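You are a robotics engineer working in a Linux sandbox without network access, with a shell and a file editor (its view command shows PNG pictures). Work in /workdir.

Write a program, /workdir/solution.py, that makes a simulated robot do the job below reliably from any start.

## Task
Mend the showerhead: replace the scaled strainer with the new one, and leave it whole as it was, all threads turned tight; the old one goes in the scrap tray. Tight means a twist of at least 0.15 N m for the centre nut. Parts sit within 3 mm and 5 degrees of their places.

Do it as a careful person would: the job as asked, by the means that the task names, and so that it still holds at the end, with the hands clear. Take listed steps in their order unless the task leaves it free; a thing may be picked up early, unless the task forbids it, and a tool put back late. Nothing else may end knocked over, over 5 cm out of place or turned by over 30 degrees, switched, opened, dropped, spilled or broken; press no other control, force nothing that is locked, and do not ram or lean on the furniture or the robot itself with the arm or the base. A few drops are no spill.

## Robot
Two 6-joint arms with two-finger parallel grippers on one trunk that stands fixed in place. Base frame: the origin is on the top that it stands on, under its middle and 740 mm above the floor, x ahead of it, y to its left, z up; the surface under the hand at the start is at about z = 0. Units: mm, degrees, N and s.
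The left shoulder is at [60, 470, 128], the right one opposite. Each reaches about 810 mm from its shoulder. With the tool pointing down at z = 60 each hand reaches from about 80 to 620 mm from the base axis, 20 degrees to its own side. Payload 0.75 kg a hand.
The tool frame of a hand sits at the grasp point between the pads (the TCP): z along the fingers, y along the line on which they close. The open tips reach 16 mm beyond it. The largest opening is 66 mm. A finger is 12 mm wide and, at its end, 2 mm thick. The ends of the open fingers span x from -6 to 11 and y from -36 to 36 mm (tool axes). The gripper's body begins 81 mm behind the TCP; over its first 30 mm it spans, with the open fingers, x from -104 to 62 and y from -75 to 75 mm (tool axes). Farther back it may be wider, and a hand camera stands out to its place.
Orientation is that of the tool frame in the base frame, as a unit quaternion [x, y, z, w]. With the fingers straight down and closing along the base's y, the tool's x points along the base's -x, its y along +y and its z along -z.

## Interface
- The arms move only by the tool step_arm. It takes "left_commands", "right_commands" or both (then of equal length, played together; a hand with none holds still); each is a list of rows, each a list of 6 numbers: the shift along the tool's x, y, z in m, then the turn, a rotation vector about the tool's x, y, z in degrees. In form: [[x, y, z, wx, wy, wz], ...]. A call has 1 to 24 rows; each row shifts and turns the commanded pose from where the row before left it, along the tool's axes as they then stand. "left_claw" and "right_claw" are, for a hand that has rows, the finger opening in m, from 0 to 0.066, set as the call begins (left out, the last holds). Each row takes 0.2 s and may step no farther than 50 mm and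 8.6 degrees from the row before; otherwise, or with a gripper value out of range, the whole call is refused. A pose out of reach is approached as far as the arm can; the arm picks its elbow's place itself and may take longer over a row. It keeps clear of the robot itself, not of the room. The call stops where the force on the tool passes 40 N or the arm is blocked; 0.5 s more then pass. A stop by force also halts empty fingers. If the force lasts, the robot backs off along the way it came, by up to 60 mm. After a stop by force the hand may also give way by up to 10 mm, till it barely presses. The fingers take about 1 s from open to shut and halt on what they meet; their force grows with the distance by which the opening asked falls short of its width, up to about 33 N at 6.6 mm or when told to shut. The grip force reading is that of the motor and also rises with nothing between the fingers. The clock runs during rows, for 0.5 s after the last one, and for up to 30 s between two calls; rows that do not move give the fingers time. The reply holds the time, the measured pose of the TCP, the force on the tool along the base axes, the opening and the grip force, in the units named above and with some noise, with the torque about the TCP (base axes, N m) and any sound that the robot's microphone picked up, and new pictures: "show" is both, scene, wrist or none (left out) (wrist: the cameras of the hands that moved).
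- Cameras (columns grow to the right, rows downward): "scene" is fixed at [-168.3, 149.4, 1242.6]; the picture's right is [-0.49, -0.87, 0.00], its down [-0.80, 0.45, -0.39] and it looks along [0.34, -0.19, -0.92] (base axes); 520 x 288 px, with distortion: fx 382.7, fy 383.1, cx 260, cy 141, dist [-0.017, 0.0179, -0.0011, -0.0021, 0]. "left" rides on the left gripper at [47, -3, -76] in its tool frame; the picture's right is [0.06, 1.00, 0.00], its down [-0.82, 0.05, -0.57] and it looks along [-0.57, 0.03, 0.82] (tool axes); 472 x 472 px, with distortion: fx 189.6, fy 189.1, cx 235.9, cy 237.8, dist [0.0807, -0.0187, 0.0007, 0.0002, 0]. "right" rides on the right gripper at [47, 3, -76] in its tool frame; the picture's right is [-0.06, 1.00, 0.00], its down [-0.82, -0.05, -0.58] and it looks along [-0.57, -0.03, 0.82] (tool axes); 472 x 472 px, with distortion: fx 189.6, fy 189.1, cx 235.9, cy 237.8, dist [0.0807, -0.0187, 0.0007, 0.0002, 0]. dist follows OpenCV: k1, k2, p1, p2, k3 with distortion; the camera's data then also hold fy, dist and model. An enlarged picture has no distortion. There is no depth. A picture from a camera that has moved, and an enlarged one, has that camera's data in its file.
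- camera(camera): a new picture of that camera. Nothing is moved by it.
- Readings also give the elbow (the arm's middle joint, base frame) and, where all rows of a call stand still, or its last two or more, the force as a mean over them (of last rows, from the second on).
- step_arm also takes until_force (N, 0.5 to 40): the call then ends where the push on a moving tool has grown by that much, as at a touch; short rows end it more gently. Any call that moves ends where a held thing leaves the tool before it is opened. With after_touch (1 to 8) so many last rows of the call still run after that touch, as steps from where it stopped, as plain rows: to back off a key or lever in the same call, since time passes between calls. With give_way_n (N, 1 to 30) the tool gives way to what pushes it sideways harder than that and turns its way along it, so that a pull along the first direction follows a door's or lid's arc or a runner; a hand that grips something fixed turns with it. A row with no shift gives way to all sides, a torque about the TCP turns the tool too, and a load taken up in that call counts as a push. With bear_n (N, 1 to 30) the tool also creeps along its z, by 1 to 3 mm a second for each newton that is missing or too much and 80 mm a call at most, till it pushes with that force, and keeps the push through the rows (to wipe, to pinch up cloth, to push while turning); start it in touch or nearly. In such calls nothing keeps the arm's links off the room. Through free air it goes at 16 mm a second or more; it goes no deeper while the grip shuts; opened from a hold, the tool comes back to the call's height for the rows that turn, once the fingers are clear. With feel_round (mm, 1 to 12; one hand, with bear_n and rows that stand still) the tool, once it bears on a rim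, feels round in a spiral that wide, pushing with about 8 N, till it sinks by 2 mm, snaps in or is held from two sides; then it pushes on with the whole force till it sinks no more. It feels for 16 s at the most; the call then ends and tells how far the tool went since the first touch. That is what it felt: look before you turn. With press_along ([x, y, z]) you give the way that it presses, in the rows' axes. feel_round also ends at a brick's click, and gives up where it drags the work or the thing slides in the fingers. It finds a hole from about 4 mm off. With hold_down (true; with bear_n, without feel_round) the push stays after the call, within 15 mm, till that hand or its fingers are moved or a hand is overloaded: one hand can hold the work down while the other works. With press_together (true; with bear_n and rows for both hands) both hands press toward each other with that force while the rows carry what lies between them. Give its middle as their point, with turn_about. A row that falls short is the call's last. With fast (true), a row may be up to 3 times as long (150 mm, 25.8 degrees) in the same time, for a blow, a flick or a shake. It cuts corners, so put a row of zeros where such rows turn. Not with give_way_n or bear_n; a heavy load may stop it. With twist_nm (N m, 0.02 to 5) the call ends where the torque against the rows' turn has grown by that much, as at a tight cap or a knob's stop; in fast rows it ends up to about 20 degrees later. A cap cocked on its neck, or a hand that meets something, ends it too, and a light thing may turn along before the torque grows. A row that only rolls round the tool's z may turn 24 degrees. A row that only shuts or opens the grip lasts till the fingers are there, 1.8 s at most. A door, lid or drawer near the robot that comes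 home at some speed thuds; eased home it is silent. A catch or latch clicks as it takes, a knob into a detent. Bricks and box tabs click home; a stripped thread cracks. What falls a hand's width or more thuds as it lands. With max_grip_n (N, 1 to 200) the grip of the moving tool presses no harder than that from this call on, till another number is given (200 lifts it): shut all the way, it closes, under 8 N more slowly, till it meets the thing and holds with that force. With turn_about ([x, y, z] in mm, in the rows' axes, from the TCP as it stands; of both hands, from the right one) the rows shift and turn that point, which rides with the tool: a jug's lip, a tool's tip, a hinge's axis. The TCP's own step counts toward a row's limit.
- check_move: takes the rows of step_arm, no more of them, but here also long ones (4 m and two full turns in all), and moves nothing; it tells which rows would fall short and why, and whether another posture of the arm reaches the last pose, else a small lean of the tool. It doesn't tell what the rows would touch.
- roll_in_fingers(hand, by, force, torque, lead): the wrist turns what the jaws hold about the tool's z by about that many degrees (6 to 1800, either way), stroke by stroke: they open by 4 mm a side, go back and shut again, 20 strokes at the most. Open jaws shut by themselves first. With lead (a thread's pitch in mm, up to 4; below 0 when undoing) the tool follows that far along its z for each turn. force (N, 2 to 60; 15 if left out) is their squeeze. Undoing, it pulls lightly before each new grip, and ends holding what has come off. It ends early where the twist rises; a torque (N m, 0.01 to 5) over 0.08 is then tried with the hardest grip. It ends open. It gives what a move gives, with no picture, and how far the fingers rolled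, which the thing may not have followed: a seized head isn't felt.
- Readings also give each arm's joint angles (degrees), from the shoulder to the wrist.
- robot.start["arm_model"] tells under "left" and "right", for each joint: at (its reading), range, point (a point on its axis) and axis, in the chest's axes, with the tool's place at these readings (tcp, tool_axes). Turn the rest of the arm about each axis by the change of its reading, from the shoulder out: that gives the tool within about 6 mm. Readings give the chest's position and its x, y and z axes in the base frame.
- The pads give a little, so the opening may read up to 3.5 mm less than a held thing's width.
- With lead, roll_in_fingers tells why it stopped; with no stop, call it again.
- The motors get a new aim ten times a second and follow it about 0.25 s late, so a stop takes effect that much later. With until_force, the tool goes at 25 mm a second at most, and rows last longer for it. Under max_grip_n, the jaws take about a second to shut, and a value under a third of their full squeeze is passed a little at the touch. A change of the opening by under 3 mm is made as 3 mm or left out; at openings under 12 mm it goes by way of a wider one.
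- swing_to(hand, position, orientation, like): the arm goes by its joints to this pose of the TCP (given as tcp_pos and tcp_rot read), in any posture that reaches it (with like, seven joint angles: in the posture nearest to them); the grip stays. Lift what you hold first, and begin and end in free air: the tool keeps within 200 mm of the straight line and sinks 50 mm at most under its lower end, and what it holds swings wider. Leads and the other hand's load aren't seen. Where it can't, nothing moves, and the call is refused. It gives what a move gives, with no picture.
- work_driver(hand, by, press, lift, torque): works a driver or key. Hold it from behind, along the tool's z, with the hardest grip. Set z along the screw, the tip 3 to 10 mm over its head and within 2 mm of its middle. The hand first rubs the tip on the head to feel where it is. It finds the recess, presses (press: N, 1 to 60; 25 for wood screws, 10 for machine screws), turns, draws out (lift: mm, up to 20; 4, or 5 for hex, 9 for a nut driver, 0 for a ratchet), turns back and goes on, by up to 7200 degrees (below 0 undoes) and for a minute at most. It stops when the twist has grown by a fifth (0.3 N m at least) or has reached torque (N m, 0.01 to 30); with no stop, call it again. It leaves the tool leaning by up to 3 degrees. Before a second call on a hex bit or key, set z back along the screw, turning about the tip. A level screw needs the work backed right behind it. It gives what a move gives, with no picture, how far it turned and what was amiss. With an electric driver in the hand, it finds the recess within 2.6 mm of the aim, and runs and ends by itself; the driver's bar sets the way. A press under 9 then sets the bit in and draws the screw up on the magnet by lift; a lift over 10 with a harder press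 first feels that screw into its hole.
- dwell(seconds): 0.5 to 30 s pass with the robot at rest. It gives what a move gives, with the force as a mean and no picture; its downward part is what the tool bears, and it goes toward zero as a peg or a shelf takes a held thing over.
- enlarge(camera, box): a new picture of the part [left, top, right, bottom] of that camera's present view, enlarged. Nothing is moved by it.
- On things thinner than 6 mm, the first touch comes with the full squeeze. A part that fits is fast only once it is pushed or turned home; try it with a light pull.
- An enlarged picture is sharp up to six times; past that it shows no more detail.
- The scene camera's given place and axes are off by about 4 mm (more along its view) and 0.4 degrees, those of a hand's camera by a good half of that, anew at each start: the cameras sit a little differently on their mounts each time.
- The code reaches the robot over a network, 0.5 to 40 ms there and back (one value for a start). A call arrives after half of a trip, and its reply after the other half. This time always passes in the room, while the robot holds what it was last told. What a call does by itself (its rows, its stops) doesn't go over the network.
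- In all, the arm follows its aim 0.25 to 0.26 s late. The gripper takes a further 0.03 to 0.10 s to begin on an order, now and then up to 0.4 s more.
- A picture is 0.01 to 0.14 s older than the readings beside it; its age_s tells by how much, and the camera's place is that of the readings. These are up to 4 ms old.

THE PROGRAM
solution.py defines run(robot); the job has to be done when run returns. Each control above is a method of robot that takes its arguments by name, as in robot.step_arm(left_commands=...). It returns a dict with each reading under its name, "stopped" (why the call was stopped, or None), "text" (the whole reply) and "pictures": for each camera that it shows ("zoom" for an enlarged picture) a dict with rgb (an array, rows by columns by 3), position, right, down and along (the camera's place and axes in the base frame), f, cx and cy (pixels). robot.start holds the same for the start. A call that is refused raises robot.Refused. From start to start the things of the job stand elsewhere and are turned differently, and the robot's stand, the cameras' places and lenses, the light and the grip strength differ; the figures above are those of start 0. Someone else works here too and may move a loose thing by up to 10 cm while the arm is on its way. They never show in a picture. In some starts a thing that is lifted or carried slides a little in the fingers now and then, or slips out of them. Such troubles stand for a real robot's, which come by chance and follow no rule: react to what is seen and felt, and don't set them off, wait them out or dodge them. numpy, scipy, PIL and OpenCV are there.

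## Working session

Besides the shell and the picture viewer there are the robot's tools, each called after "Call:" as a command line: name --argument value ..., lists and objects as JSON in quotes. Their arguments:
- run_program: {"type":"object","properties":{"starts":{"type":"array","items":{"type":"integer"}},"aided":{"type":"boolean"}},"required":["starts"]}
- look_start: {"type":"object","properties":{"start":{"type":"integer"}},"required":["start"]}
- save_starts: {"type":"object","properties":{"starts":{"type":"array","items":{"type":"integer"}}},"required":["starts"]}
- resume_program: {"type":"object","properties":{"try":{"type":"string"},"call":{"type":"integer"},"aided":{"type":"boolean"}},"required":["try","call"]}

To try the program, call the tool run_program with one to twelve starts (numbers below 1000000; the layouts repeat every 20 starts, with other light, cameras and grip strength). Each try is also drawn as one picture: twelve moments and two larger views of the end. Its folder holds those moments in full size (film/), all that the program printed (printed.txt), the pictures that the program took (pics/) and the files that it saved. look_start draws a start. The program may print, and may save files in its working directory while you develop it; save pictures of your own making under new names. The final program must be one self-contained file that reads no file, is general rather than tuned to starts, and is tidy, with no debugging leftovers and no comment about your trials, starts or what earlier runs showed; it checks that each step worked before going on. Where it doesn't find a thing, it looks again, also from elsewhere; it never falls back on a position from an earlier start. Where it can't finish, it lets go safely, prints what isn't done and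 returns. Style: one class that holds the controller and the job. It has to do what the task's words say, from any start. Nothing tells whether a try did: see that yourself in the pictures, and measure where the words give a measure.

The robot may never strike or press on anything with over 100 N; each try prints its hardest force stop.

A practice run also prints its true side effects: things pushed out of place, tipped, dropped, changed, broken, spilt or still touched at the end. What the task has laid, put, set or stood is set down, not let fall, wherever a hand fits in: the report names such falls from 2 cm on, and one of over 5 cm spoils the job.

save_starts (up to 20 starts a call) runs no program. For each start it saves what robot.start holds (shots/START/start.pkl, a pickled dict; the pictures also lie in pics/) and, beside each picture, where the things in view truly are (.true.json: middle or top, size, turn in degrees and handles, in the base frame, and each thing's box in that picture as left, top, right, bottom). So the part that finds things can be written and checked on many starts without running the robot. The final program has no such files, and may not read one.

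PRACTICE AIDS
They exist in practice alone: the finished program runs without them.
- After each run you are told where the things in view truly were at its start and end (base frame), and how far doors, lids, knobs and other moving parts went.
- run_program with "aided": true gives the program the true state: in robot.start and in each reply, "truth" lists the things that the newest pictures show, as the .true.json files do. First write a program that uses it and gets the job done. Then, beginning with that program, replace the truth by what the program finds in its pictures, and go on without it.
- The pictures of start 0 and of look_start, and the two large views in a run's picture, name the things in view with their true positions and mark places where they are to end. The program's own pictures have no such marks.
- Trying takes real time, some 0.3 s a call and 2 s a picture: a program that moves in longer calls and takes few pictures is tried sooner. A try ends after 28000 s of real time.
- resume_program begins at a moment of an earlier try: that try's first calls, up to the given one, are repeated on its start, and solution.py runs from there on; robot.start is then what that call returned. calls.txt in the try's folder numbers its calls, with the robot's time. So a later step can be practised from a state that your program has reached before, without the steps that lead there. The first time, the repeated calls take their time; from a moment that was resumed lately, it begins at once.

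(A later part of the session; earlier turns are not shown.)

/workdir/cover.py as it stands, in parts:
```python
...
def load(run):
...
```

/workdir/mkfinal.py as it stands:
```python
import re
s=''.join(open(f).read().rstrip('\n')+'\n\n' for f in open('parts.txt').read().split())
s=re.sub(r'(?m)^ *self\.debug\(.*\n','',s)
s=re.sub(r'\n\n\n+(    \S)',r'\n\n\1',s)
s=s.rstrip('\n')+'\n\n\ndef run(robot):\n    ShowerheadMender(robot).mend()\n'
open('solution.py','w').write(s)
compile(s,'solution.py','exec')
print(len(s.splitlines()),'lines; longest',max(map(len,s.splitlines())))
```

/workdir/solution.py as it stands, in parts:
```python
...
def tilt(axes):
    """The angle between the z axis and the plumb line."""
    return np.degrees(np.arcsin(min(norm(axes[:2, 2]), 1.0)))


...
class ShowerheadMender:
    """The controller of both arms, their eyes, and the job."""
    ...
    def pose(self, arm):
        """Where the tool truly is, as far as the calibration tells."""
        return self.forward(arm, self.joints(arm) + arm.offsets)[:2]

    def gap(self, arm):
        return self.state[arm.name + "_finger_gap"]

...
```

Call:
run_program --starts '[169,49,29,9,67,53]' --aided true

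```text
start 169: the program ran to its end; ended at 973 s after 637 calls; force stops 0; side effects: none; picture: runs/066_start169/film.png
truly, at the start (base frame, mm): new strainer middle [293.0, 343.0, 18.0], turned -33.0 degrees; spray plate middle [215.0, 60.0, 97.0], turned -90.0 degrees; centre nut middle [215.0, 60.0, 112.0], turned -90.0 degrees; scrap tray top [295.0, -140.0, 15.0], turned -90.0 degrees; showerhead middle [215.0, 60.0, 63.0], turned -90.0 degrees; showerhead work board middle [225.0, 60.0, 6.0], turned -90.0 degrees; scrap tray middle [295.0, -140.0, 24.0], turned -90.0 degrees; showerhead leaflet middle [503.0, 139.0, 133.0], turned -91.0 degrees
truly, at the end (base frame, mm): new strainer middle [215.0, 60.0, 70.0], turned -70.0 degrees; water spreader middle [215.0, 59.0, 83.0], turned -91.0 degrees; spray plate middle [216.0, 59.0, 97.0], turned -90.0 degrees; centre nut middle [215.0, 60.0, 112.0], turned 169.0 degrees; scaled strainer middle [293.0, -139.0, 22.0], turned 122.0 degrees; scrap tray top [295.0, -140.0, 15.0], turned -90.0 degrees; scrap tray middle [295.0, -140.0, 24.0], turned -90.0 degrees; showerhead leaflet middle [503.0, 139.0, 133.0], turned -91.0 degrees; showerhead middle [215.0, 60.0, 63.0], turned -90.0 degrees
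forced [121.9   57.61  11.  ]
The showerhead is mended.

start 49: the program ran to its end; ended at 932 s after 606 calls; force stops 0; side effects: none; picture: runs/066_start49/film.png
truly, at the start (base frame, mm): new strainer middle [293.0, 343.0, 18.0], turned -33.0 degrees; spray plate middle [215.0, 60.0, 97.0], turned -90.0 degrees; centre nut middle [215.0, 60.0, 112.0], turned -90.0 degrees; scrap tray top [295.0, -140.0, 15.0], turned -90.0 degrees; showerhead middle [215.0, 60.0, 63.0], turned -90.0 degrees; showerhead leaflet middle [503.0, 139.0, 133.0], turned -91.0 degrees; scrap tray middle [295.0, -140.0, 24.0], turned -90.0 degrees; showerhead work board middle [225.0, 60.0, 6.0], turned -90.0 degrees
truly, at the end (base frame, mm): new strainer middle [216.0, 59.0, 70.0], turned -135.0 degrees; water spreader middle [216.0, 59.0, 83.0], turned -90.0 degrees; spray plate middle [215.0, 59.0, 97.0], turned -91.0 degrees; centre nut middle [215.0, 60.0, 112.0], turned 171.0 degrees; scaled strainer middle [294.0, -141.0, 22.0], turned -167.0 degrees; scrap tray top [295.0, -140.0, 15.0], turned -90.0 degrees; scrap tray middle [295.0, -140.0, 24.0], turned -90.0 degrees; showerhead leaflet middle [503.0, 139.0, 133.0], turned -91.0 degrees; showerhead middle [215.0, 60.0, 63.0], turned -90.0 degrees; showerhead work board middle [225.0, 60.0, 6.0], turned -90.0 degrees
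forced [105.05  -0.16  11.  ]
The showerhead is mended.

start 29: the program ran to its end; ended at 1101 s after 735 calls; force stops 0; side effects: none; picture: runs/066_start29/film.png
truly, at the start (base frame, mm): new strainer middle [293.0, 343.0, 18.0], turned -33.0 degrees; spray plate middle [215.0, 60.0, 97.0], turned -90.0 degrees; centre nut middle [215.0, 60.0, 112.0], turned -90.0 degrees; scrap tray top [295.0, -140.0, 15.0], turned -90.0 degrees; showerhead middle [215.0, 60.0, 63.0], turned -90.0 degrees; scrap tray middle [295.0, -140.0, 24.0], turned -90.0 degrees; showerhead work board middle [225.0, 60.0, 6.0], turned -90.0 degrees; showerhead leaflet middle [503.0, 139.0, 133.0], turned -91.0 degrees
truly, at the end (base frame, mm): spray plate middle [215.0, 59.0, 97.0], turned -92.0 degrees; centre nut middle [215.0, 59.0, 112.0], turned 173.0 degrees; scaled strainer middle [294.0, -139.0, 22.0], turned -124.0 degrees; scrap tray top [295.0, -140.0, 15.0], turned -90.0 degrees; scrap tray middle [295.0, -140.0, 24.0], turned -90.0 degrees; showerhead leaflet middle [503.0, 139.0, 133.0], turned -91.0 degrees; showerhead middle [215.0, 59.0, 63.0], turned -90.0 degrees
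246 remove set_down lower move glide follow : stopped in row 6 (left hand): the held thing left the tool; the commanded pose is now the measured one
forced [104.92  -0.22  11.  ]
321 scrap take confirm : the scaled strainer is not where it was
The showerhead is mended.

start 9: the program ran to its end; ended at 889 s after 583 calls; force stops 0; side effects: none; picture: runs/066_start9/film.png
truly, at the start (base frame, mm): new strainer middle [293.0, 343.0, 18.0], turned -33.0 degrees; spray plate middle [215.0, 60.0, 97.0], turned -90.0 degrees; centre nut middle [215.0, 60.0, 112.0], turned -90.0 degrees; scrap tray top [295.0, -140.0, 15.0], turned -90.0 degrees; showerhead middle [215.0, 60.0, 63.0], turned -90.0 degrees; showerhead work board middle [225.0, 60.0, 6.0], turned -90.0 degrees; scrap tray middle [295.0, -140.0, 24.0], turned -90.0 degrees; showerhead leaflet middle [503.0, 139.0, 133.0], turned -91.0 degrees
truly, at the end (base frame, mm): new strainer middle [214.0, 59.0, 70.0], turned -134.0 degrees; water spreader middle [215.0, 59.0, 83.0], turned -90.0 degrees; spray plate middle [215.0, 59.0, 97.0], turned -90.0 degrees; centre nut middle [215.0, 60.0, 112.0], turned 169.0 degrees; scaled strainer middle [294.0, -139.0, 22.0], turned -166.0 degrees; scrap tray top [295.0, -140.0, 15.0], turned -90.0 degrees; scrap tray middle [295.0, -140.0, 24.0], turned -90.0 degrees; showerhead leaflet middle [503.0, 139.0, 133.0], turned -91.0 degrees; showerhead middle [215.0, 60.0, 63.0], turned -90.0 degrees
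forced [105.23  -0.06  11.  ]
The showerhead is mended.

start 67: the program ran to its end; ended at 1040 s after 700 calls; force stops 0; side effects: none; picture: runs/066_start67/film.png
truly, at the start (base frame, mm): new strainer middle [344.0, 105.0, 18.0], turned -176.0 degrees; spray plate middle [365.0, 10.0, 97.0], turned -90.0 degrees; centre nut middle [365.0, 10.0, 112.0], turned -90.0 degrees; scrap tray top [445.0, -190.0, 15.0], turned -90.0 degrees; showerhead middle [365.0, 10.0, 63.0], turned -90.0 degrees; scrap tray middle [445.0, -190.0, 24.0], turned -90.0 degrees; showerhead work board middle [375.0, 10.0, 6.0], turned -90.0 degrees; showerhead leaflet middle [641.0, -10.0, 133.0], turned -89.0 degrees
truly, at the end (base frame, mm): new strainer middle [365.0, 10.0, 70.0], turned 46.0 degrees; water spreader middle [365.0, 10.0, 83.0], turned -90.0 degrees; spray plate middle [365.0, 10.0, 97.0], turned -96.0 degrees; centre nut middle [365.0, 10.0, 112.0], turned -176.0 degrees; scaled strainer middle [444.0, -192.0, 22.0], turned 5.0 degrees; scrap tray top [445.0, -190.0, 15.0], turned -90.0 degrees; scrap tray middle [445.0, -190.0, 24.0], turned -90.0 degrees
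forced [420. 240.  11.]
The showerhead is mended.

start 53: the program ran to its end; ended at 862 s after 573 calls; force stops 0; side effects: none; picture: runs/066_start53/film.png
truly, at the start (base frame, mm): new strainer middle [440.0, 136.0, 18.0], turned -94.0 degrees; spray plate middle [315.0, 110.0, 97.0], turned -90.0 degrees; centre nut middle [315.0, 110.0, 112.0], turned -90.0 degrees; scrap tray top [395.0, -90.0, 15.0], turned -90.0 degrees; showerhead middle [315.0, 110.0, 63.0], turned -90.0 degrees; scrap tray middle [395.0, -90.0, 24.0], turned -90.0 degrees; showerhead work board middle [325.0, 110.0, 6.0], turned -90.0 degrees; showerhead leaflet middle [594.0, 113.0, 133.0], turned -89.0 degrees
truly, at the end (base frame, mm): new strainer middle [315.0, 110.0, 70.0], turned -18.0 degrees; water spreader middle [315.0, 110.0, 83.0], turned -88.0 degrees; spray plate middle [316.0, 109.0, 97.0], turned -92.0 degrees; centre nut middle [315.0, 109.0, 112.0], turned 93.0 degrees; scaled strainer middle [396.0, -87.0, 22.0], turned -80.0 degrees; scrap tray top [395.0, -90.0, 15.0], turned -90.0 degrees; showerhead middle [315.0, 109.0, 63.0], turned -90.0 degrees; showerhead work board middle [325.0, 110.0, 6.0], turned -90.0 degrees; scrap tray middle [395.0, -90.0, 24.0], turned -90.0 degrees
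forced [348. 352.  11.]
The showerhead is mended.
```

```bash
cd /workdir && python3 mkfinal.py && cat > spin.py <<'E'
import pickle,glob,sys,numpy as np,importlib.util
sp=importlib.util.spec_from_file_location('s','solution.py'); S=importlib.util.module_from_spec(sp); sp.loader.exec_module(S)
np.set_printoptions(precision=1,suppress=True,linewidth=200)
for d in sorted(sum([glob.glob('runs/%s*'%a) for a in sys.argv[1:]],[])):
    L=pickle.load(open(d+'/log.pkl','rb'))
    Sx=[l.split() for l in open(d+'/out.txt') if ' screwed ' in l]
    if not Sx: continue
    def T(i,n): return next((t for t in L[i][2].get('truth') or [] if t['name']==n and 'centre' in t),None)
    last=None
    for i in range(int(Sx[0][0]),len(L)):
        t=T(i,'spray plate')
        if t and last is not None and abs(t['yaw']-last)>2.5:
            print('==',d)
            for j in range(i-7,i+2):
                b=S.ShowerheadMender.__new__(S.ShowerheadMender); b.__dict__.update(pickle.loads(L[j][3])); b.state=[e[2] for e in L[:j+1] if 'left_tcp_pos' in e[2]][-1]
                a=b.main; p,M=b.pose(a); k=L[j][1]; R=np.array(k.get(a.name+'_commands',[[0]*6])); n=T(j,'centre nut'); q=T(j,'spray plate')
                print(j,L[j][0][:4],len(R),'roll %.0f'%R[:,5].sum(),k.get(a.name+'_claw'),'tips',p+M@S.TIPS-b.head,'tilt %.1f'%S.tilt(M),'gap',b.gap(a),'nut',n and (n['centre'],n['yaw'],n['tilt']),'plate',q and (q['centre'],q['yaw'],q['tilt']))
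        if t: last=t['yaw']
E
python3 spin.py 066 059_start67 049_start53 050_start56
```

```text
1514 lines; longest 120
== runs/049_start53
529 enla 1 roll 0 None tips [  0.   -3.  104.9] tilt 0.4 gap 41.6 nut ([315.0, 110.0, 113.0], 103.0, 0) plate ([315.0, 110.0, 97.0], -90.0, 0)
530 enla 1 roll 0 None tips [  0.1  -3.  104.9] tilt 0.4 gap 41.6 nut ([315.0, 110.0, 113.0], 103.0, 0) plate ([315.0, 110.0, 97.0], -90.0, 0)
531 step 7 roll 0 None tips [  0.   -2.1 106.1] tilt 0.1 gap 41.6 nut ([315.0, 110.0, 113.0], 103.0, 0) plate ([315.0, 110.0, 97.0], -90.0, 0)
532 step 1 roll -0 None tips [ -0.2  -2.9 105.8] tilt 0.2 gap 41.6 nut ([315.0, 110.0, 113.0], 103.0, 0) plate ([315.0, 110.0, 97.0], -90.0, 0)
533 step 2 roll 0 0.0 tips [ -0.2  -2.8 105.7] tilt 0.2 gap 24.6 nut ([315.0, 110.0, 113.0], 103.0, 0) plate ([315.0, 110.0, 97.0], -90.0, 0)
534 step 1 roll -0 None tips [ -0.1  -2.8 105.7] tilt 0.2 gap 24.6 nut ([315.0, 110.0, 113.0], 103.0, 0) plate ([315.0, 110.0, 97.0], -90.0, 0)
535 step 2 roll -0 None tips [ -0.1  -2.8 104.4] tilt 0.2 gap 24.8 nut ([315.0, 110.0, 113.0], 103.0, 0) plate ([315.0, 110.0, 97.0], -90.0, 0)
536 step 4 roll 15 None tips [ -0.9  -2.7 104.2] tilt 0.3 gap 24.6 nut ([315.0, 110.0, 113.0], 88.0, 0) plate ([316.0, 110.0, 97.0], -85.0, 0)
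537 step 4 roll 15 None tips [ -1.5  -2.2 104.1] tilt 0.3 gap 24.6 nut ([315.0, 110.0, 113.0], 73.0, 0) plate ([316.0, 110.0, 97.0], -85.0, 0)
== runs/050_start56
535 step 4 roll 15 None tips [ -3.2  -1.5 104.2] tilt 0.5 gap 24.5 nut ([365.0, -90.0, 113.0], -74.0, 0) plate ([366.0, -90.0, 97.0], -89.0, 0)
536 step 4 roll 15 None tips [ -3.5  -0.9 104.2] tilt 0.6 gap 24.5 nut ([365.0, -90.0, 113.0], -89.0, 0) plate ([366.0, -90.0, 97.0], -89.0, 0)
537 step 4 roll 15 None tips [ -3.7  -0.3 104.1] tilt 0.6 gap 24.5 nut ([365.0, -90.0, 113.0], -104.0, 0) plate ([366.0, -90.0, 97.0], -89.0, 0)
538 step 4 roll 15 None tips [ -3.8   0.4 104. ] tilt 0.5 gap 24.5 nut ([365.0, -90.0, 113.0], -118.0, 0) plate ([366.0, -90.0, 97.0], -89.0, 0)
539 step 4 roll 15 None tips [ -3.7   1.1 104. ] tilt 0.5 gap 24.5 nut ([365.0, -90.0, 113.0], -134.0, 0) plate ([366.0, -90.0, 97.0], -89.0, 0)
540 step 4 roll 15 None tips [ -3.3   1.8 103.9] tilt 0.5 gap 24.5 nut ([365.0, -90.0, 113.0], -149.0, 0) plate ([366.0, -90.0, 97.0], -89.0, 0)
541 step 4 roll 15 None tips [ -2.8   2.3 103.9] tilt 0.5 gap 24.5 nut ([365.0, -90.0, 113.0], -164.0, 0) plate ([366.0, -90.0, 97.0], -89.0, 0)
542 step 4 roll 15 None tips [ -2.1   2.5 103.8] tilt 0.5 gap 24.5 nut ([365.0, -90.0, 112.0], 180.0, 0) plate ([365.0, -89.0, 97.0], -86.0, 0)
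543 step 4 roll 15 None tips [ -1.4   2.8 103.7] tilt 0.5 gap 24.5 nut ([365.0, -90.0, 112.0], 166.0, 0) plate ([365.0, -89.0, 97.0], -86.0, 0)
== runs/059_start67
555 step 7 roll 0 None tips [ -1.3  -1.8 112.8] tilt 0.3 gap 41.9 nut ([365.0, 10.0, 117.0], 11.0, 0) plate ([366.0, 9.0, 97.0], 96.0, 0)
556 step 7 roll -0 None tips [ -1.3  -2.4 108.9] tilt 0.3 gap 41.9 nut ([365.0, 10.0, 117.0], 11.0, 0) plate ([366.0, 9.0, 97.0], 96.0, 0)
557 step 7 roll 0 None tips [ -0.5  -2.5 110.4] tilt 0.1 gap 41.9 nut ([365.0, 10.0, 117.0], 11.0, 0) plate ([366.0, 9.0, 97.0], 96.0, 0)
558 step 1 roll -0 None tips [ -0.7  -1.9 109.3] tilt 0.3 gap 41.9 nut ([365.0, 10.0, 117.0], 11.0, 0) plate ([366.0, 9.0, 97.0], 96.0, 0)
559 step 2 roll 0 0.0 tips [ -1.5  -2.5 109.3] tilt 0.2 gap 24.6 nut ([365.0, 10.0, 117.0], 11.0, 0) plate ([366.0, 9.0, 97.0], 96.0, 0)
560 step 1 roll 0 None tips [ -1.5  -2.5 109.3] tilt 0.2 gap 24.6 nut ([365.0, 10.0, 117.0], 11.0, 0) plate ([366.0, 9.0, 97.0], 96.0, 0)
561 step 2 roll 0 None tips [ -1.4  -2.8 108.6] tilt 0.2 gap 24.6 nut ([365.0, 10.0, 117.0], 10.0, 0) plate ([366.0, 9.0, 97.0], 96.0, 0)
562 step 15 roll 270 None tips [  2.2  -0.2 104.5] tilt 0.5 gap 24.6 nut ([365.0, 10.0, 116.0], 100.0, 0) plate ([365.0, 10.0, 97.0], 84.0, 0)
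563 step 1 roll -1 None tips [  2.2  -0.2 104.7] tilt 0.6 gap 24.6 nut ([365.0, 10.0, 116.0], 100.0, 0) plate ([365.0, 10.0, 97.0], 84.0, 0)
== runs/066_start67
578 enla 1 roll 0 None tips [ -0.2  -2.8 106.4] tilt 0.3 gap 41.6 nut ([365.0, 10.0, 116.0], 100.0, 0) plate ([364.0, 10.0, 97.0], -89.0, 0)
579 enla 1 roll 0 None tips [ -0.3  -2.8 106.4] tilt 0.3 gap 41.6 nut ([365.0, 10.0, 116.0], 100.0, 0) plate ([364.0, 10.0, 97.0], -89.0, 0)
580 step 7 roll 0 None tips [ -0.9  -2.3 109.2] tilt 0.1 gap 41.6 nut ([365.0, 10.0, 116.0], 100.0, 0) plate ([364.0, 10.0, 97.0], -89.0, 0)
581 step 1 roll -0 None tips [ -1.3  -2.  109.6] tilt 0.2 gap 41.6 nut ([365.0, 10.0, 116.0], 100.0, 0) plate ([364.0, 10.0, 97.0], -89.0, 0)
582 step 2 roll 0 0.0 tips [ -0.5  -2.1 107.5] tilt 0.2 gap 24.6 nut ([365.0, 10.0, 116.0], 100.0, 0) plate ([364.0, 10.0, 97.0], -89.0, 0)
583 step 1 roll 0 None tips [ -0.5  -2.1 107.5] tilt 0.2 gap 24.6 nut ([365.0, 10.0, 116.0], 100.0, 0) plate ([364.0, 10.0, 97.0], -89.0, 0)
584 step 2 roll 0 None tips [ -0.3  -2.1 107.2] tilt 0.3 gap 24.6 nut ([365.0, 10.0, 116.0], 100.0, 0) plate ([364.0, 10.0, 97.0], -89.0, 0)
585 step 15 roll 270 None tips [  3.3   0.6 103.8] tilt 0.5 gap 24.6 nut ([365.0, 10.0, 115.0], -170.0, 0) plate ([365.0, 10.0, 97.0], -94.0, 0)
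586 step 1 roll -1 None tips [  3.2   0.6 103.9] tilt 0.6 gap 24.6 nut ([365.0, 10.0, 115.0], -170.0, 0) plate ([365.0, 10.0, 97.0], -94.0, 0)
```

```bash
cd /workdir && cat > creep.py <<'E'
import pickle,glob,sys,numpy as np,importlib.util
sp=importlib.util.spec_from_file_location('s','v063/solution.py'); S=importlib.util.module_from_spec(sp); sp.loader.exec_module(S)
for d in sorted(sum([glob.glob('runs/%s*'%a) for a in sys.argv[1:]],[])):
    L=pickle.load(open(d+'/log.pkl','rb')); O=[l.split() for l in open(d+'/out.txt')]
    def z(j):
        b=S.ShowerheadMender.__new__(S.ShowerheadMender); b.__dict__.update(pickle.loads(L[j][3])); b.state=[e[2] for e in L[:j+1] if 'left_tcp_pos' in e[2]][-1]
        p,M=b.pose(b.main); return (p+M@S.TIPS)[2]
    ends=[int(l[0]) for l in O if 'screwed' in l][1:]+[int(l[0]) for l in O if 'tight' in l][-1:]; o=[]
    for e in ends:
        s=max(j for j in range(e) if 'max_grip_n' in L[j][1]); Z=[z(j) for j in range(s+1,e+1)]
        o.append('%.1f%+.1f'%(Z[0]-104,Z[-1]-Z[0])+('*' if min(Z)<104.5 else ' '))
    print('%-14s'%d[5:],' '.join(o))
E
python3 creep.py 049 050 062 066
```

```text
049_start105   6.6-1.5  6.2-3.1  6.2-2.3  4.8-1.5  4.6-2.1  5.1-1.8  3.3-1.8  3.8-1.0  2.2-0.0 
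049_start110   7.8-1.2  6.8-1.4  6.4-1.4  5.2-0.8  5.0-1.0  4.1-1.0  3.8-1.1  2.9-0.5  2.0-0.4 
049_start111   3.3-0.8  6.5-1.7  6.5-1.5  5.0-3.5  6.1-1.1  5.0-1.8  3.0-3.9* 1.9+0.0 
049_start112   6.3-1.5  7.3-1.3  6.5-1.8  6.4-0.8  7.2-0.9  5.1-0.9  4.5-2.5  2.2-0.0 
049_start113   7.3-1.5  6.8-1.3  7.0-1.2  5.3-2.1  5.0-1.8  4.0-2.0  3.4-2.2  2.8-1.6 
049_start53    7.3-2.1  5.3-2.3  6.4-1.5  4.1-1.5  4.5-2.8  3.8-2.2  1.7-2.1* 3.0-0.0 
049_start64    6.9-1.3  10.4-1.9  5.6-1.1  5.3-1.6  1.5-0.8  4.0-0.9  3.0-2.7* 1.3-0.4  2.7-1.0 
049_start65    7.8-1.8  6.2-2.5  5.7-1.4  6.0-1.2  5.1-2.6  2.2-2.7* 3.5-1.6  1.5-0.4  3.3-0.3 
050_start113   8.6-1.4  7.1-1.7  6.3-1.5  4.6-2.2  4.1-1.1  4.6-1.5  3.3-1.4  1.8-1.4*
050_start114   8.1-1.3  7.3-2.0  5.1-1.3  5.9-1.8  4.7-1.9  3.5-1.1  3.0-2.5* 2.7+0.0 
050_start115   9.0-1.2  8.7-0.9  5.1-1.4  7.6-3.2  4.4-2.8  2.6-1.5  4.2-3.4  1.8-0.0 
050_start116   7.4-1.2  6.4-2.1  6.2-2.7  5.7-1.6  4.6-1.0  3.1-1.3  2.9-1.8  2.9-0.2 
050_start117   7.6-2.7  6.2-1.1  6.5-0.9  6.8-1.1  4.2-1.5  2.8-0.9  2.5-1.5  1.8-0.0  2.5-1.0 
050_start118   7.4-2.6  7.3-1.6  6.7-2.8  5.3-1.1  5.4-1.4  3.3-1.1  4.5-1.6  3.2-0.3 
050_start119   7.2-1.7  5.7-1.0  4.8-2.3  5.9-1.6  2.1-1.2  4.7-1.1  2.4-2.0* 3.1+0.1 
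050_start56    7.3-0.9  7.2-1.2  6.7-1.5  5.6-1.0  4.9-1.1  5.2-1.9  1.9-2.2* 2.5-0.1  0.1-0.8*
062_start132   8.1-1.5  7.3-2.7  4.7-1.4  5.4-1.8  2.3-2.6* 4.5-1.8  3.0-1.7  1.1-0.4  3.1-0.2 
062_start148   7.0-4.4  6.2-5.7  5.8-7.1* 6.6-6.4* 6.6-5.2  3.6-7.9* 4.5-6.8* 3.1-0.1 
062_start45    7.1-1.4  6.6-2.2  6.0-1.5  5.4-2.8  4.7-2.2  3.5-2.1  2.8-3.1* 2.0-0.1 
062_start53    7.2-1.2  7.0-1.6  5.4-1.1  5.6-1.1  5.1-1.1  4.4-1.5  2.5-1.0  2.7-2.2* 2.7-0.2 
062_start67    6.7-3.7  7.6-3.7  4.9-3.3  5.4-3.4  3.4-2.2  1.9-1.6* 2.5-5.5* 2.3-4.1* 0.9-0.7*
066_start169   6.8-2.1  4.9-1.4  4.1-1.6  4.0-1.1  3.3-2.6  3.6-1.0  2.4-0.9  2.1-0.7 
066_start29    7.6-1.6  6.4-1.3  5.8-0.9  5.2-1.2  4.5-1.5  4.5-1.9  2.4-0.3  2.3-3.0* 2.4-1.2  1.5-0.3 
066_start49    7.8-0.8  5.9-1.0  6.2-0.9  2.7-1.1  3.4-0.7  3.5-1.0  1.4-1.5* 2.1-1.1 
066_start53    8.0-1.0  6.4-1.5  6.0-1.7  4.4-1.5  4.6-1.4  4.2-1.9  3.4-1.5  0.8-0.2 
066_start67    8.9-1.1  5.4-2.1  3.5-3.7* 8.0-2.6  3.0-4.6* 2.7-1.2  2.6-3.7* 3.3-0.3 
066_start9     8.5-1.3  7.2-1.5  7.0-1.1  5.1-0.8  5.3-0.9  3.2-1.0  2.6-1.3  1.3+0.0 
```

```bash
cd /workdir && python3 mkfinal.py && grep -n -i -E "debug|truth|pickle|open\(|start [0-9]|trial|TODO" solution.py; mkdir -p v067 && cp p_*.py solution.py v067/
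```

```text
1514 lines; longest 120
```

Call:
run_program --starts '[170,171,172,173,174,175,176,177,178,179]'

```text
start 170: the program ran to its end; ended at 910 s after 605 calls; force stops 0; side effects: none; picture: runs/067_start170/film.png
truly, at the start (base frame, mm): new strainer middle [413.0, 215.0, 18.0], turned 99.0 degrees; spray plate middle [315.0, 60.0, 97.0], turned -90.0 degrees; centre nut middle [315.0, 60.0, 112.0], turned -90.0 degrees; scrap tray top [395.0, -140.0, 15.0], turned -90.0 degrees; showerhead middle [315.0, 60.0, 63.0], turned -90.0 degrees; scrap tray middle [395.0, -140.0, 24.0], turned -90.0 degrees; showerhead work board middle [325.0, 60.0, 6.0], turned -90.0 degrees; showerhead leaflet middle [587.0, 42.0, 133.0], turned -90.0 degrees
truly, at the end (base frame, mm): new strainer middle [315.0, 60.0, 70.0], turned 91.0 degrees; water spreader middle [315.0, 59.0, 83.0], turned -90.0 degrees; spray plate middle [315.0, 59.0, 97.0], turned -90.0 degrees; centre nut middle [315.0, 60.0, 112.0], turned 91.0 degrees; scaled strainer middle [395.0, -143.0, 22.0], turned 49.0 degrees; scrap tray top [395.0, -140.0, 15.0], turned -90.0 degrees; scrap tray middle [395.0, -140.0, 24.0], turned -90.0 degrees; showerhead middle [315.0, 60.0, 63.0], turned -90.0 degrees
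The centre nut takes a twist of 0.28 N m.
The showerhead is mended.

start 171: the program ran to its end; ended at 931 s after 630 calls; force stops 0; side effects: none; picture: runs/067_start171/film.png
truly, at the start (base frame, mm): new strainer middle [422.0, 123.0, 18.0], turned 82.0 degrees; spray plate middle [315.0, 10.0, 97.0], turned -90.0 degrees; centre nut middle [315.0, 10.0, 112.0], turned -90.0 degrees; scrap tray top [395.0, -190.0, 15.0], turned -90.0 degrees; showerhead middle [315.0, 10.0, 63.0], turned -90.0 degrees; showerhead work board middle [325.0, 10.0, 6.0], turned -90.0 degrees; scrap tray middle [395.0, -190.0, 24.0], turned -90.0 degrees; showerhead leaflet middle [598.0, -29.0, 133.0], turned -89.0 degrees
truly, at the end (base frame, mm): new strainer middle [315.0, 11.0, 70.0], turned 80.0 degrees; water spreader middle [315.0, 10.0, 83.0], turned -89.0 degrees; spray plate middle [315.0, 10.0, 97.0], turned -90.0 degrees; centre nut middle [315.0, 10.0, 112.0], turned -1.0 degrees; scaled strainer middle [393.0, -189.0, 22.0], turned 57.0 degrees; scrap tray top [395.0, -190.0, 15.0], turned -90.0 degrees; scrap tray middle [395.0, -190.0, 24.0], turned -90.0 degrees
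Trouble: the spray plate is not where it was.
The centre nut takes a twist of 0.28 N m.
The showerhead is mended.

start 172: the program ran to its end; ended at 1057 s after 734 calls; force stops 0; side effects: none; picture: runs/067_start172/film.png
truly, at the start (base frame, mm): new strainer middle [255.0, 116.0, 18.0], turned 151.0 degrees; spray plate middle [315.0, 10.0, 97.0], turned -90.0 degrees; centre nut middle [315.0, 10.0, 112.0], turned -90.0 degrees; scrap tray top [395.0, -190.0, 15.0], turned -90.0 degrees; showerhead middle [315.0, 10.0, 63.0], turned -90.0 degrees; scrap tray middle [395.0, -190.0, 24.0], turned -90.0 degrees; showerhead work board middle [325.0, 10.0, 6.0], turned -90.0 degrees; showerhead leaflet middle [591.0, 88.0, 133.0], turned -89.0 degrees
truly, at the end (base frame, mm): new strainer middle [315.0, 11.0, 70.0], turned -165.0 degrees; water spreader middle [315.0, 11.0, 83.0], turned -90.0 degrees; spray plate middle [315.0, 11.0, 97.0], turned -89.0 degrees; centre nut middle [314.0, 11.0, 112.0], turned -77.0 degrees; scaled strainer middle [392.0, -191.0, 22.0], turned 31.0 degrees; scrap tray top [395.0, -189.0, 15.0], turned -90.0 degrees; scrap tray middle [395.0, -189.0, 24.0], turned -90.0 degrees
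Trouble: the water spreader is not where it was.
The centre nut takes a twist of 0.06 N m.
The centre nut takes a twist of 0.31 N m.
The showerhead is mended.

start 173: the program ran to its end; ended at 897 s after 612 calls; force stops 0; side effects: none; picture: runs/067_start173/film.png
truly, at the start (base frame, mm): new strainer middle [440.0, 136.0, 18.0], turned -94.0 degrees; spray plate middle [315.0, 110.0, 97.0], turned -90.0 degrees; centre nut middle [315.0, 110.0, 112.0], turned -90.0 degrees; scrap tray top [395.0, -90.0, 15.0], turned -90.0 degrees; showerhead middle [315.0, 110.0, 63.0], turned -90.0 degrees; scrap tray middle [395.0, -90.0, 24.0], turned -90.0 degrees; showerhead work board middle [325.0, 110.0, 6.0], turned -90.0 degrees; showerhead leaflet middle [594.0, 113.0, 133.0], turned -89.0 degrees
truly, at the end (base frame, mm): new strainer middle [316.0, 109.0, 70.0], turned -63.0 degrees; water spreader middle [316.0, 109.0, 83.0], turned -90.0 degrees; spray plate middle [316.0, 110.0, 97.0], turned -91.0 degrees; centre nut middle [315.0, 110.0, 112.0], turned -159.0 degrees; scaled strainer middle [394.0, -89.0, 22.0], turned 12.0 degrees; scrap tray top [395.0, -90.0, 15.0], turned -90.0 degrees; showerhead middle [315.0, 110.0, 63.0], turned -90.0 degrees; showerhead work board middle [325.0, 110.0, 6.0], turned -90.0 degrees; scrap tray middle [395.0, -90.0, 24.0], turned -90.0 degrees
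Trouble: the centre nut is not where it was.
The centre nut takes a twist of 0.14 N m.
The centre nut takes a twist of 0.28 N m.
The showerhead is mended.

start 174: the program ran to its end; ended at 1054 s after 674 calls; force stops 0; side effects: none; picture: runs/067_start174/film.png
truly, at the start (base frame, mm): new strainer middle [492.0, 150.0, 18.0], turned -160.0 degrees; spray plate middle [365.0, 110.0, 97.0], turned -90.0 degrees; centre nut middle [365.0, 110.0, 112.0], turned -90.0 degrees; scrap tray top [445.0, -90.0, 15.0], turned -90.0 degrees; scrap tray middle [445.0, -90.0, 24.0], turned -90.0 degrees; showerhead middle [365.0, 110.0, 63.0], turned -90.0 degrees; showerhead work board middle [375.0, 110.0, 6.0], turned -90.0 degrees; showerhead leaflet middle [647.0, 122.0, 133.0], turned -91.0 degrees
truly, at the end (base frame, mm): new strainer middle [366.0, 109.0, 70.0], turned -85.0 degrees; water spreader middle [365.0, 109.0, 83.0], turned -60.0 degrees; spray plate middle [364.0, 110.0, 97.0], turned -90.0 degrees; centre nut middle [365.0, 110.0, 112.0], turned 52.0 degrees; scaled strainer middle [443.0, -93.0, 22.0], turned -123.0 degrees; scrap tray top [445.0, -90.0, 15.0], turned -90.0 degrees; showerhead middle [365.0, 110.0, 63.0], turned -90.0 degrees; showerhead work board middle [375.0, 110.0, 6.0], turned -90.0 degrees
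The centre nut takes a twist of 0.29 N m.
The showerhead is mended.

start 175: the program ran to its end; ended at 795 s after 544 calls; force stops 0; side effects: none; picture: runs/067_start175/film.png
truly, at the start (base frame, mm): new strainer middle [398.0, 227.0, 18.0], turned -11.0 degrees; spray plate middle [365.0, -40.0, 97.0], turned -90.0 degrees; centre nut middle [365.0, -40.0, 112.0], turned -90.0 degrees; scrap tray top [445.0, -240.0, 15.0], turned -90.0 degrees; scrap tray middle [445.0, -240.0, 24.0], turned -90.0 degrees; showerhead middle [365.0, -40.0, 63.0], turned -90.0 degrees; showerhead work board middle [375.0, -40.0, 6.0], turned -90.0 degrees; showerhead leaflet middle [647.0, 19.0, 133.0], turned -91.0 degrees
truly, at the end (base frame, mm): new strainer middle [364.0, -40.0, 70.0], turned 126.0 degrees; spray plate middle [364.0, -40.0, 97.0], turned -90.0 degrees; centre nut middle [365.0, -40.0, 112.0], turned 161.0 degrees; scaled strainer middle [443.0, -239.0, 22.0], turned -143.0 degrees; scrap tray top [445.0, -240.0, 15.0], turned -90.0 degrees; scrap tray middle [445.0, -240.0, 24.0], turned -90.0 degrees
The centre nut takes a twist of 0.30 N m.
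The showerhead is mended.

start 176: the program ran to its end; ended at 829 s after 567 calls; force stops 0; side effects: none; picture: runs/067_start176/film.png
truly, at the start (base frame, mm): new strainer middle [383.0, 141.0, 18.0], turned 106.0 degrees; spray plate middle [365.0, -90.0, 97.0], turned -90.0 degrees; centre nut middle [365.0, -90.0, 112.0], turned -90.0 degrees; scrap tray top [445.0, -290.0, 15.0], turned -90.0 degrees; showerhead middle [365.0, -90.0, 63.0], turned -90.0 degrees; scrap tray middle [445.0, -290.0, 24.0], turned -90.0 degrees; showerhead work board middle [375.0, -90.0, 6.0], turned -90.0 degrees; showerhead leaflet middle [644.0, -128.0, 133.0], turned -88.0 degrees
truly, at the end (base frame, mm): new strainer middle [365.0, -90.0, 70.0], turned 65.0 degrees; spray plate middle [365.0, -90.0, 97.0], turned -91.0 degrees; centre nut middle [365.0, -90.0, 112.0], turned -24.0 degrees; scaled strainer middle [444.0, -288.0, 22.0], turned -118.0 degrees; scrap tray top [445.0, -290.0, 15.0], turned -90.0 degrees; scrap tray middle [445.0, -290.0, 24.0], turned -90.0 degrees; showerhead middle [365.0, -90.0, 63.0], turned -90.0 degrees; showerhead work board middle [375.0, -90.0, 6.0], turned -90.0 degrees
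The centre nut takes a twist of 0.31 N m.
The showerhead is mended.

start 177: the program ran to its end; ended at 956 s after 633 calls; force stops 0; side effects: none; picture: runs/067_start177/film.png
truly, at the start (base frame, mm): new strainer middle [308.0, 227.0, 18.0], turned -94.0 degrees; spray plate middle [365.0, 110.0, 97.0], turned -90.0 degrees; centre nut middle [365.0, 110.0, 112.0], turned -90.0 degrees; scrap tray top [445.0, -90.0, 15.0], turned -90.0 degrees; showerhead middle [365.0, 110.0, 63.0], turned -90.0 degrees; scrap tray middle [445.0, -90.0, 24.0], turned -90.0 degrees; showerhead work board middle [375.0, 110.0, 6.0], turned -90.0 degrees; showerhead leaflet middle [650.0, 104.0, 133.0], turned -89.0 degrees
truly, at the end (base frame, mm): new strainer middle [365.0, 110.0, 70.0], turned -115.0 degrees; water spreader middle [365.0, 110.0, 83.0], turned -90.0 degrees; spray plate middle [365.0, 110.0, 97.0], turned -88.0 degrees; centre nut middle [365.0, 110.0, 112.0], turned 145.0 degrees; scaled strainer middle [445.0, -91.0, 22.0], turned 173.0 degrees; scrap tray top [445.0, -90.0, 15.0], turned -90.0 degrees; showerhead middle [365.0, 110.0, 63.0], turned -90.0 degrees; showerhead work board middle [375.0, 110.0, 6.0], turned -90.0 degrees
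Trouble: the water spreader is not where it was.
The centre nut takes a twist of 0.28 N m.
The showerhead is mended.

start 178: the program ran to its end; ended at 945 s after 624 calls; force stops 0; side effects: none; picture: runs/067_start178/film.png
truly, at the start (base frame, mm): new strainer middle [417.0, 332.0, 18.0], turned 38.0 degrees; spray plate middle [265.0, 60.0, 97.0], turned -90.0 degrees; centre nut middle [265.0, 60.0, 112.0], turned -90.0 degrees; scrap tray top [345.0, -140.0, 15.0], turned -90.0 degrees; showerhead middle [265.0, 60.0, 63.0], turned -90.0 degrees; scrap tray middle [345.0, -140.0, 24.0], turned -90.0 degrees; showerhead work board middle [275.0, 60.0, 6.0], turned -90.0 degrees; showerhead leaflet middle [549.0, 77.0, 133.0], turned -89.0 degrees
truly, at the end (base frame, mm): water spreader middle [265.0, 59.0, 83.0], turned -89.0 degrees; spray plate middle [265.0, 60.0, 97.0], turned -92.0 degrees; centre nut middle [265.0, 60.0, 112.0], turned 177.0 degrees; scaled strainer middle [344.0, -141.0, 22.0], turned -12.0 degrees; scrap tray top [345.0, -140.0, 15.0], turned -90.0 degrees; scrap tray middle [345.0, -140.0, 24.0], turned -90.0 degrees; showerhead middle [265.0, 60.0, 63.0], turned -90.0 degrees; showerhead work board middle [275.0, 60.0, 6.0], turned -90.0 degrees
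The centre nut takes a twist of 0.27 N m.
The showerhead is mended.

start 179: the program ran to its end; ended at 948 s after 642 calls; force stops 0; side effects: none; picture: runs/067_start179/film.png
truly, at the start (base frame, mm): new strainer middle [378.0, 190.0, 18.0], turned 93.0 degrees; spray plate middle [365.0, -40.0, 97.0], turned -90.0 degrees; centre nut middle [365.0, -40.0, 112.0], turned -90.0 degrees; scrap tray top [445.0, -240.0, 15.0], turned -90.0 degrees; showerhead middle [365.0, -40.0, 63.0], turned -90.0 degrees; showerhead work board middle [375.0, -40.0, 6.0], turned -90.0 degrees; scrap tray middle [445.0, -240.0, 24.0], turned -90.0 degrees; showerhead leaflet middle [645.0, -40.0, 133.0], turned -90.0 degrees
truly, at the end (base frame, mm): new strainer middle [365.0, -40.0, 70.0], turned -122.0 degrees; spray plate middle [364.0, -40.0, 97.0], turned -88.0 degrees; centre nut middle [365.0, -40.0, 112.0], turned 160.0 degrees; scaled strainer middle [445.0, -240.0, 22.0], turned -114.0 degrees; scrap tray top [445.0, -240.0, 15.0], turned -90.0 degrees; scrap tray middle [445.0, -240.0, 24.0], turned -90.0 degrees
Trouble: stopped in row 8 (right hand): the held thing left the tool; the commanded pose is now the measured one.
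Trouble: stopped in row 14 (right hand): the held thing left the tool; the commanded pose is now the measured one.
Trouble: the spray plate is not where it was.
The centre nut takes a twist of 0.27 N m.
The showerhead is mended.
```

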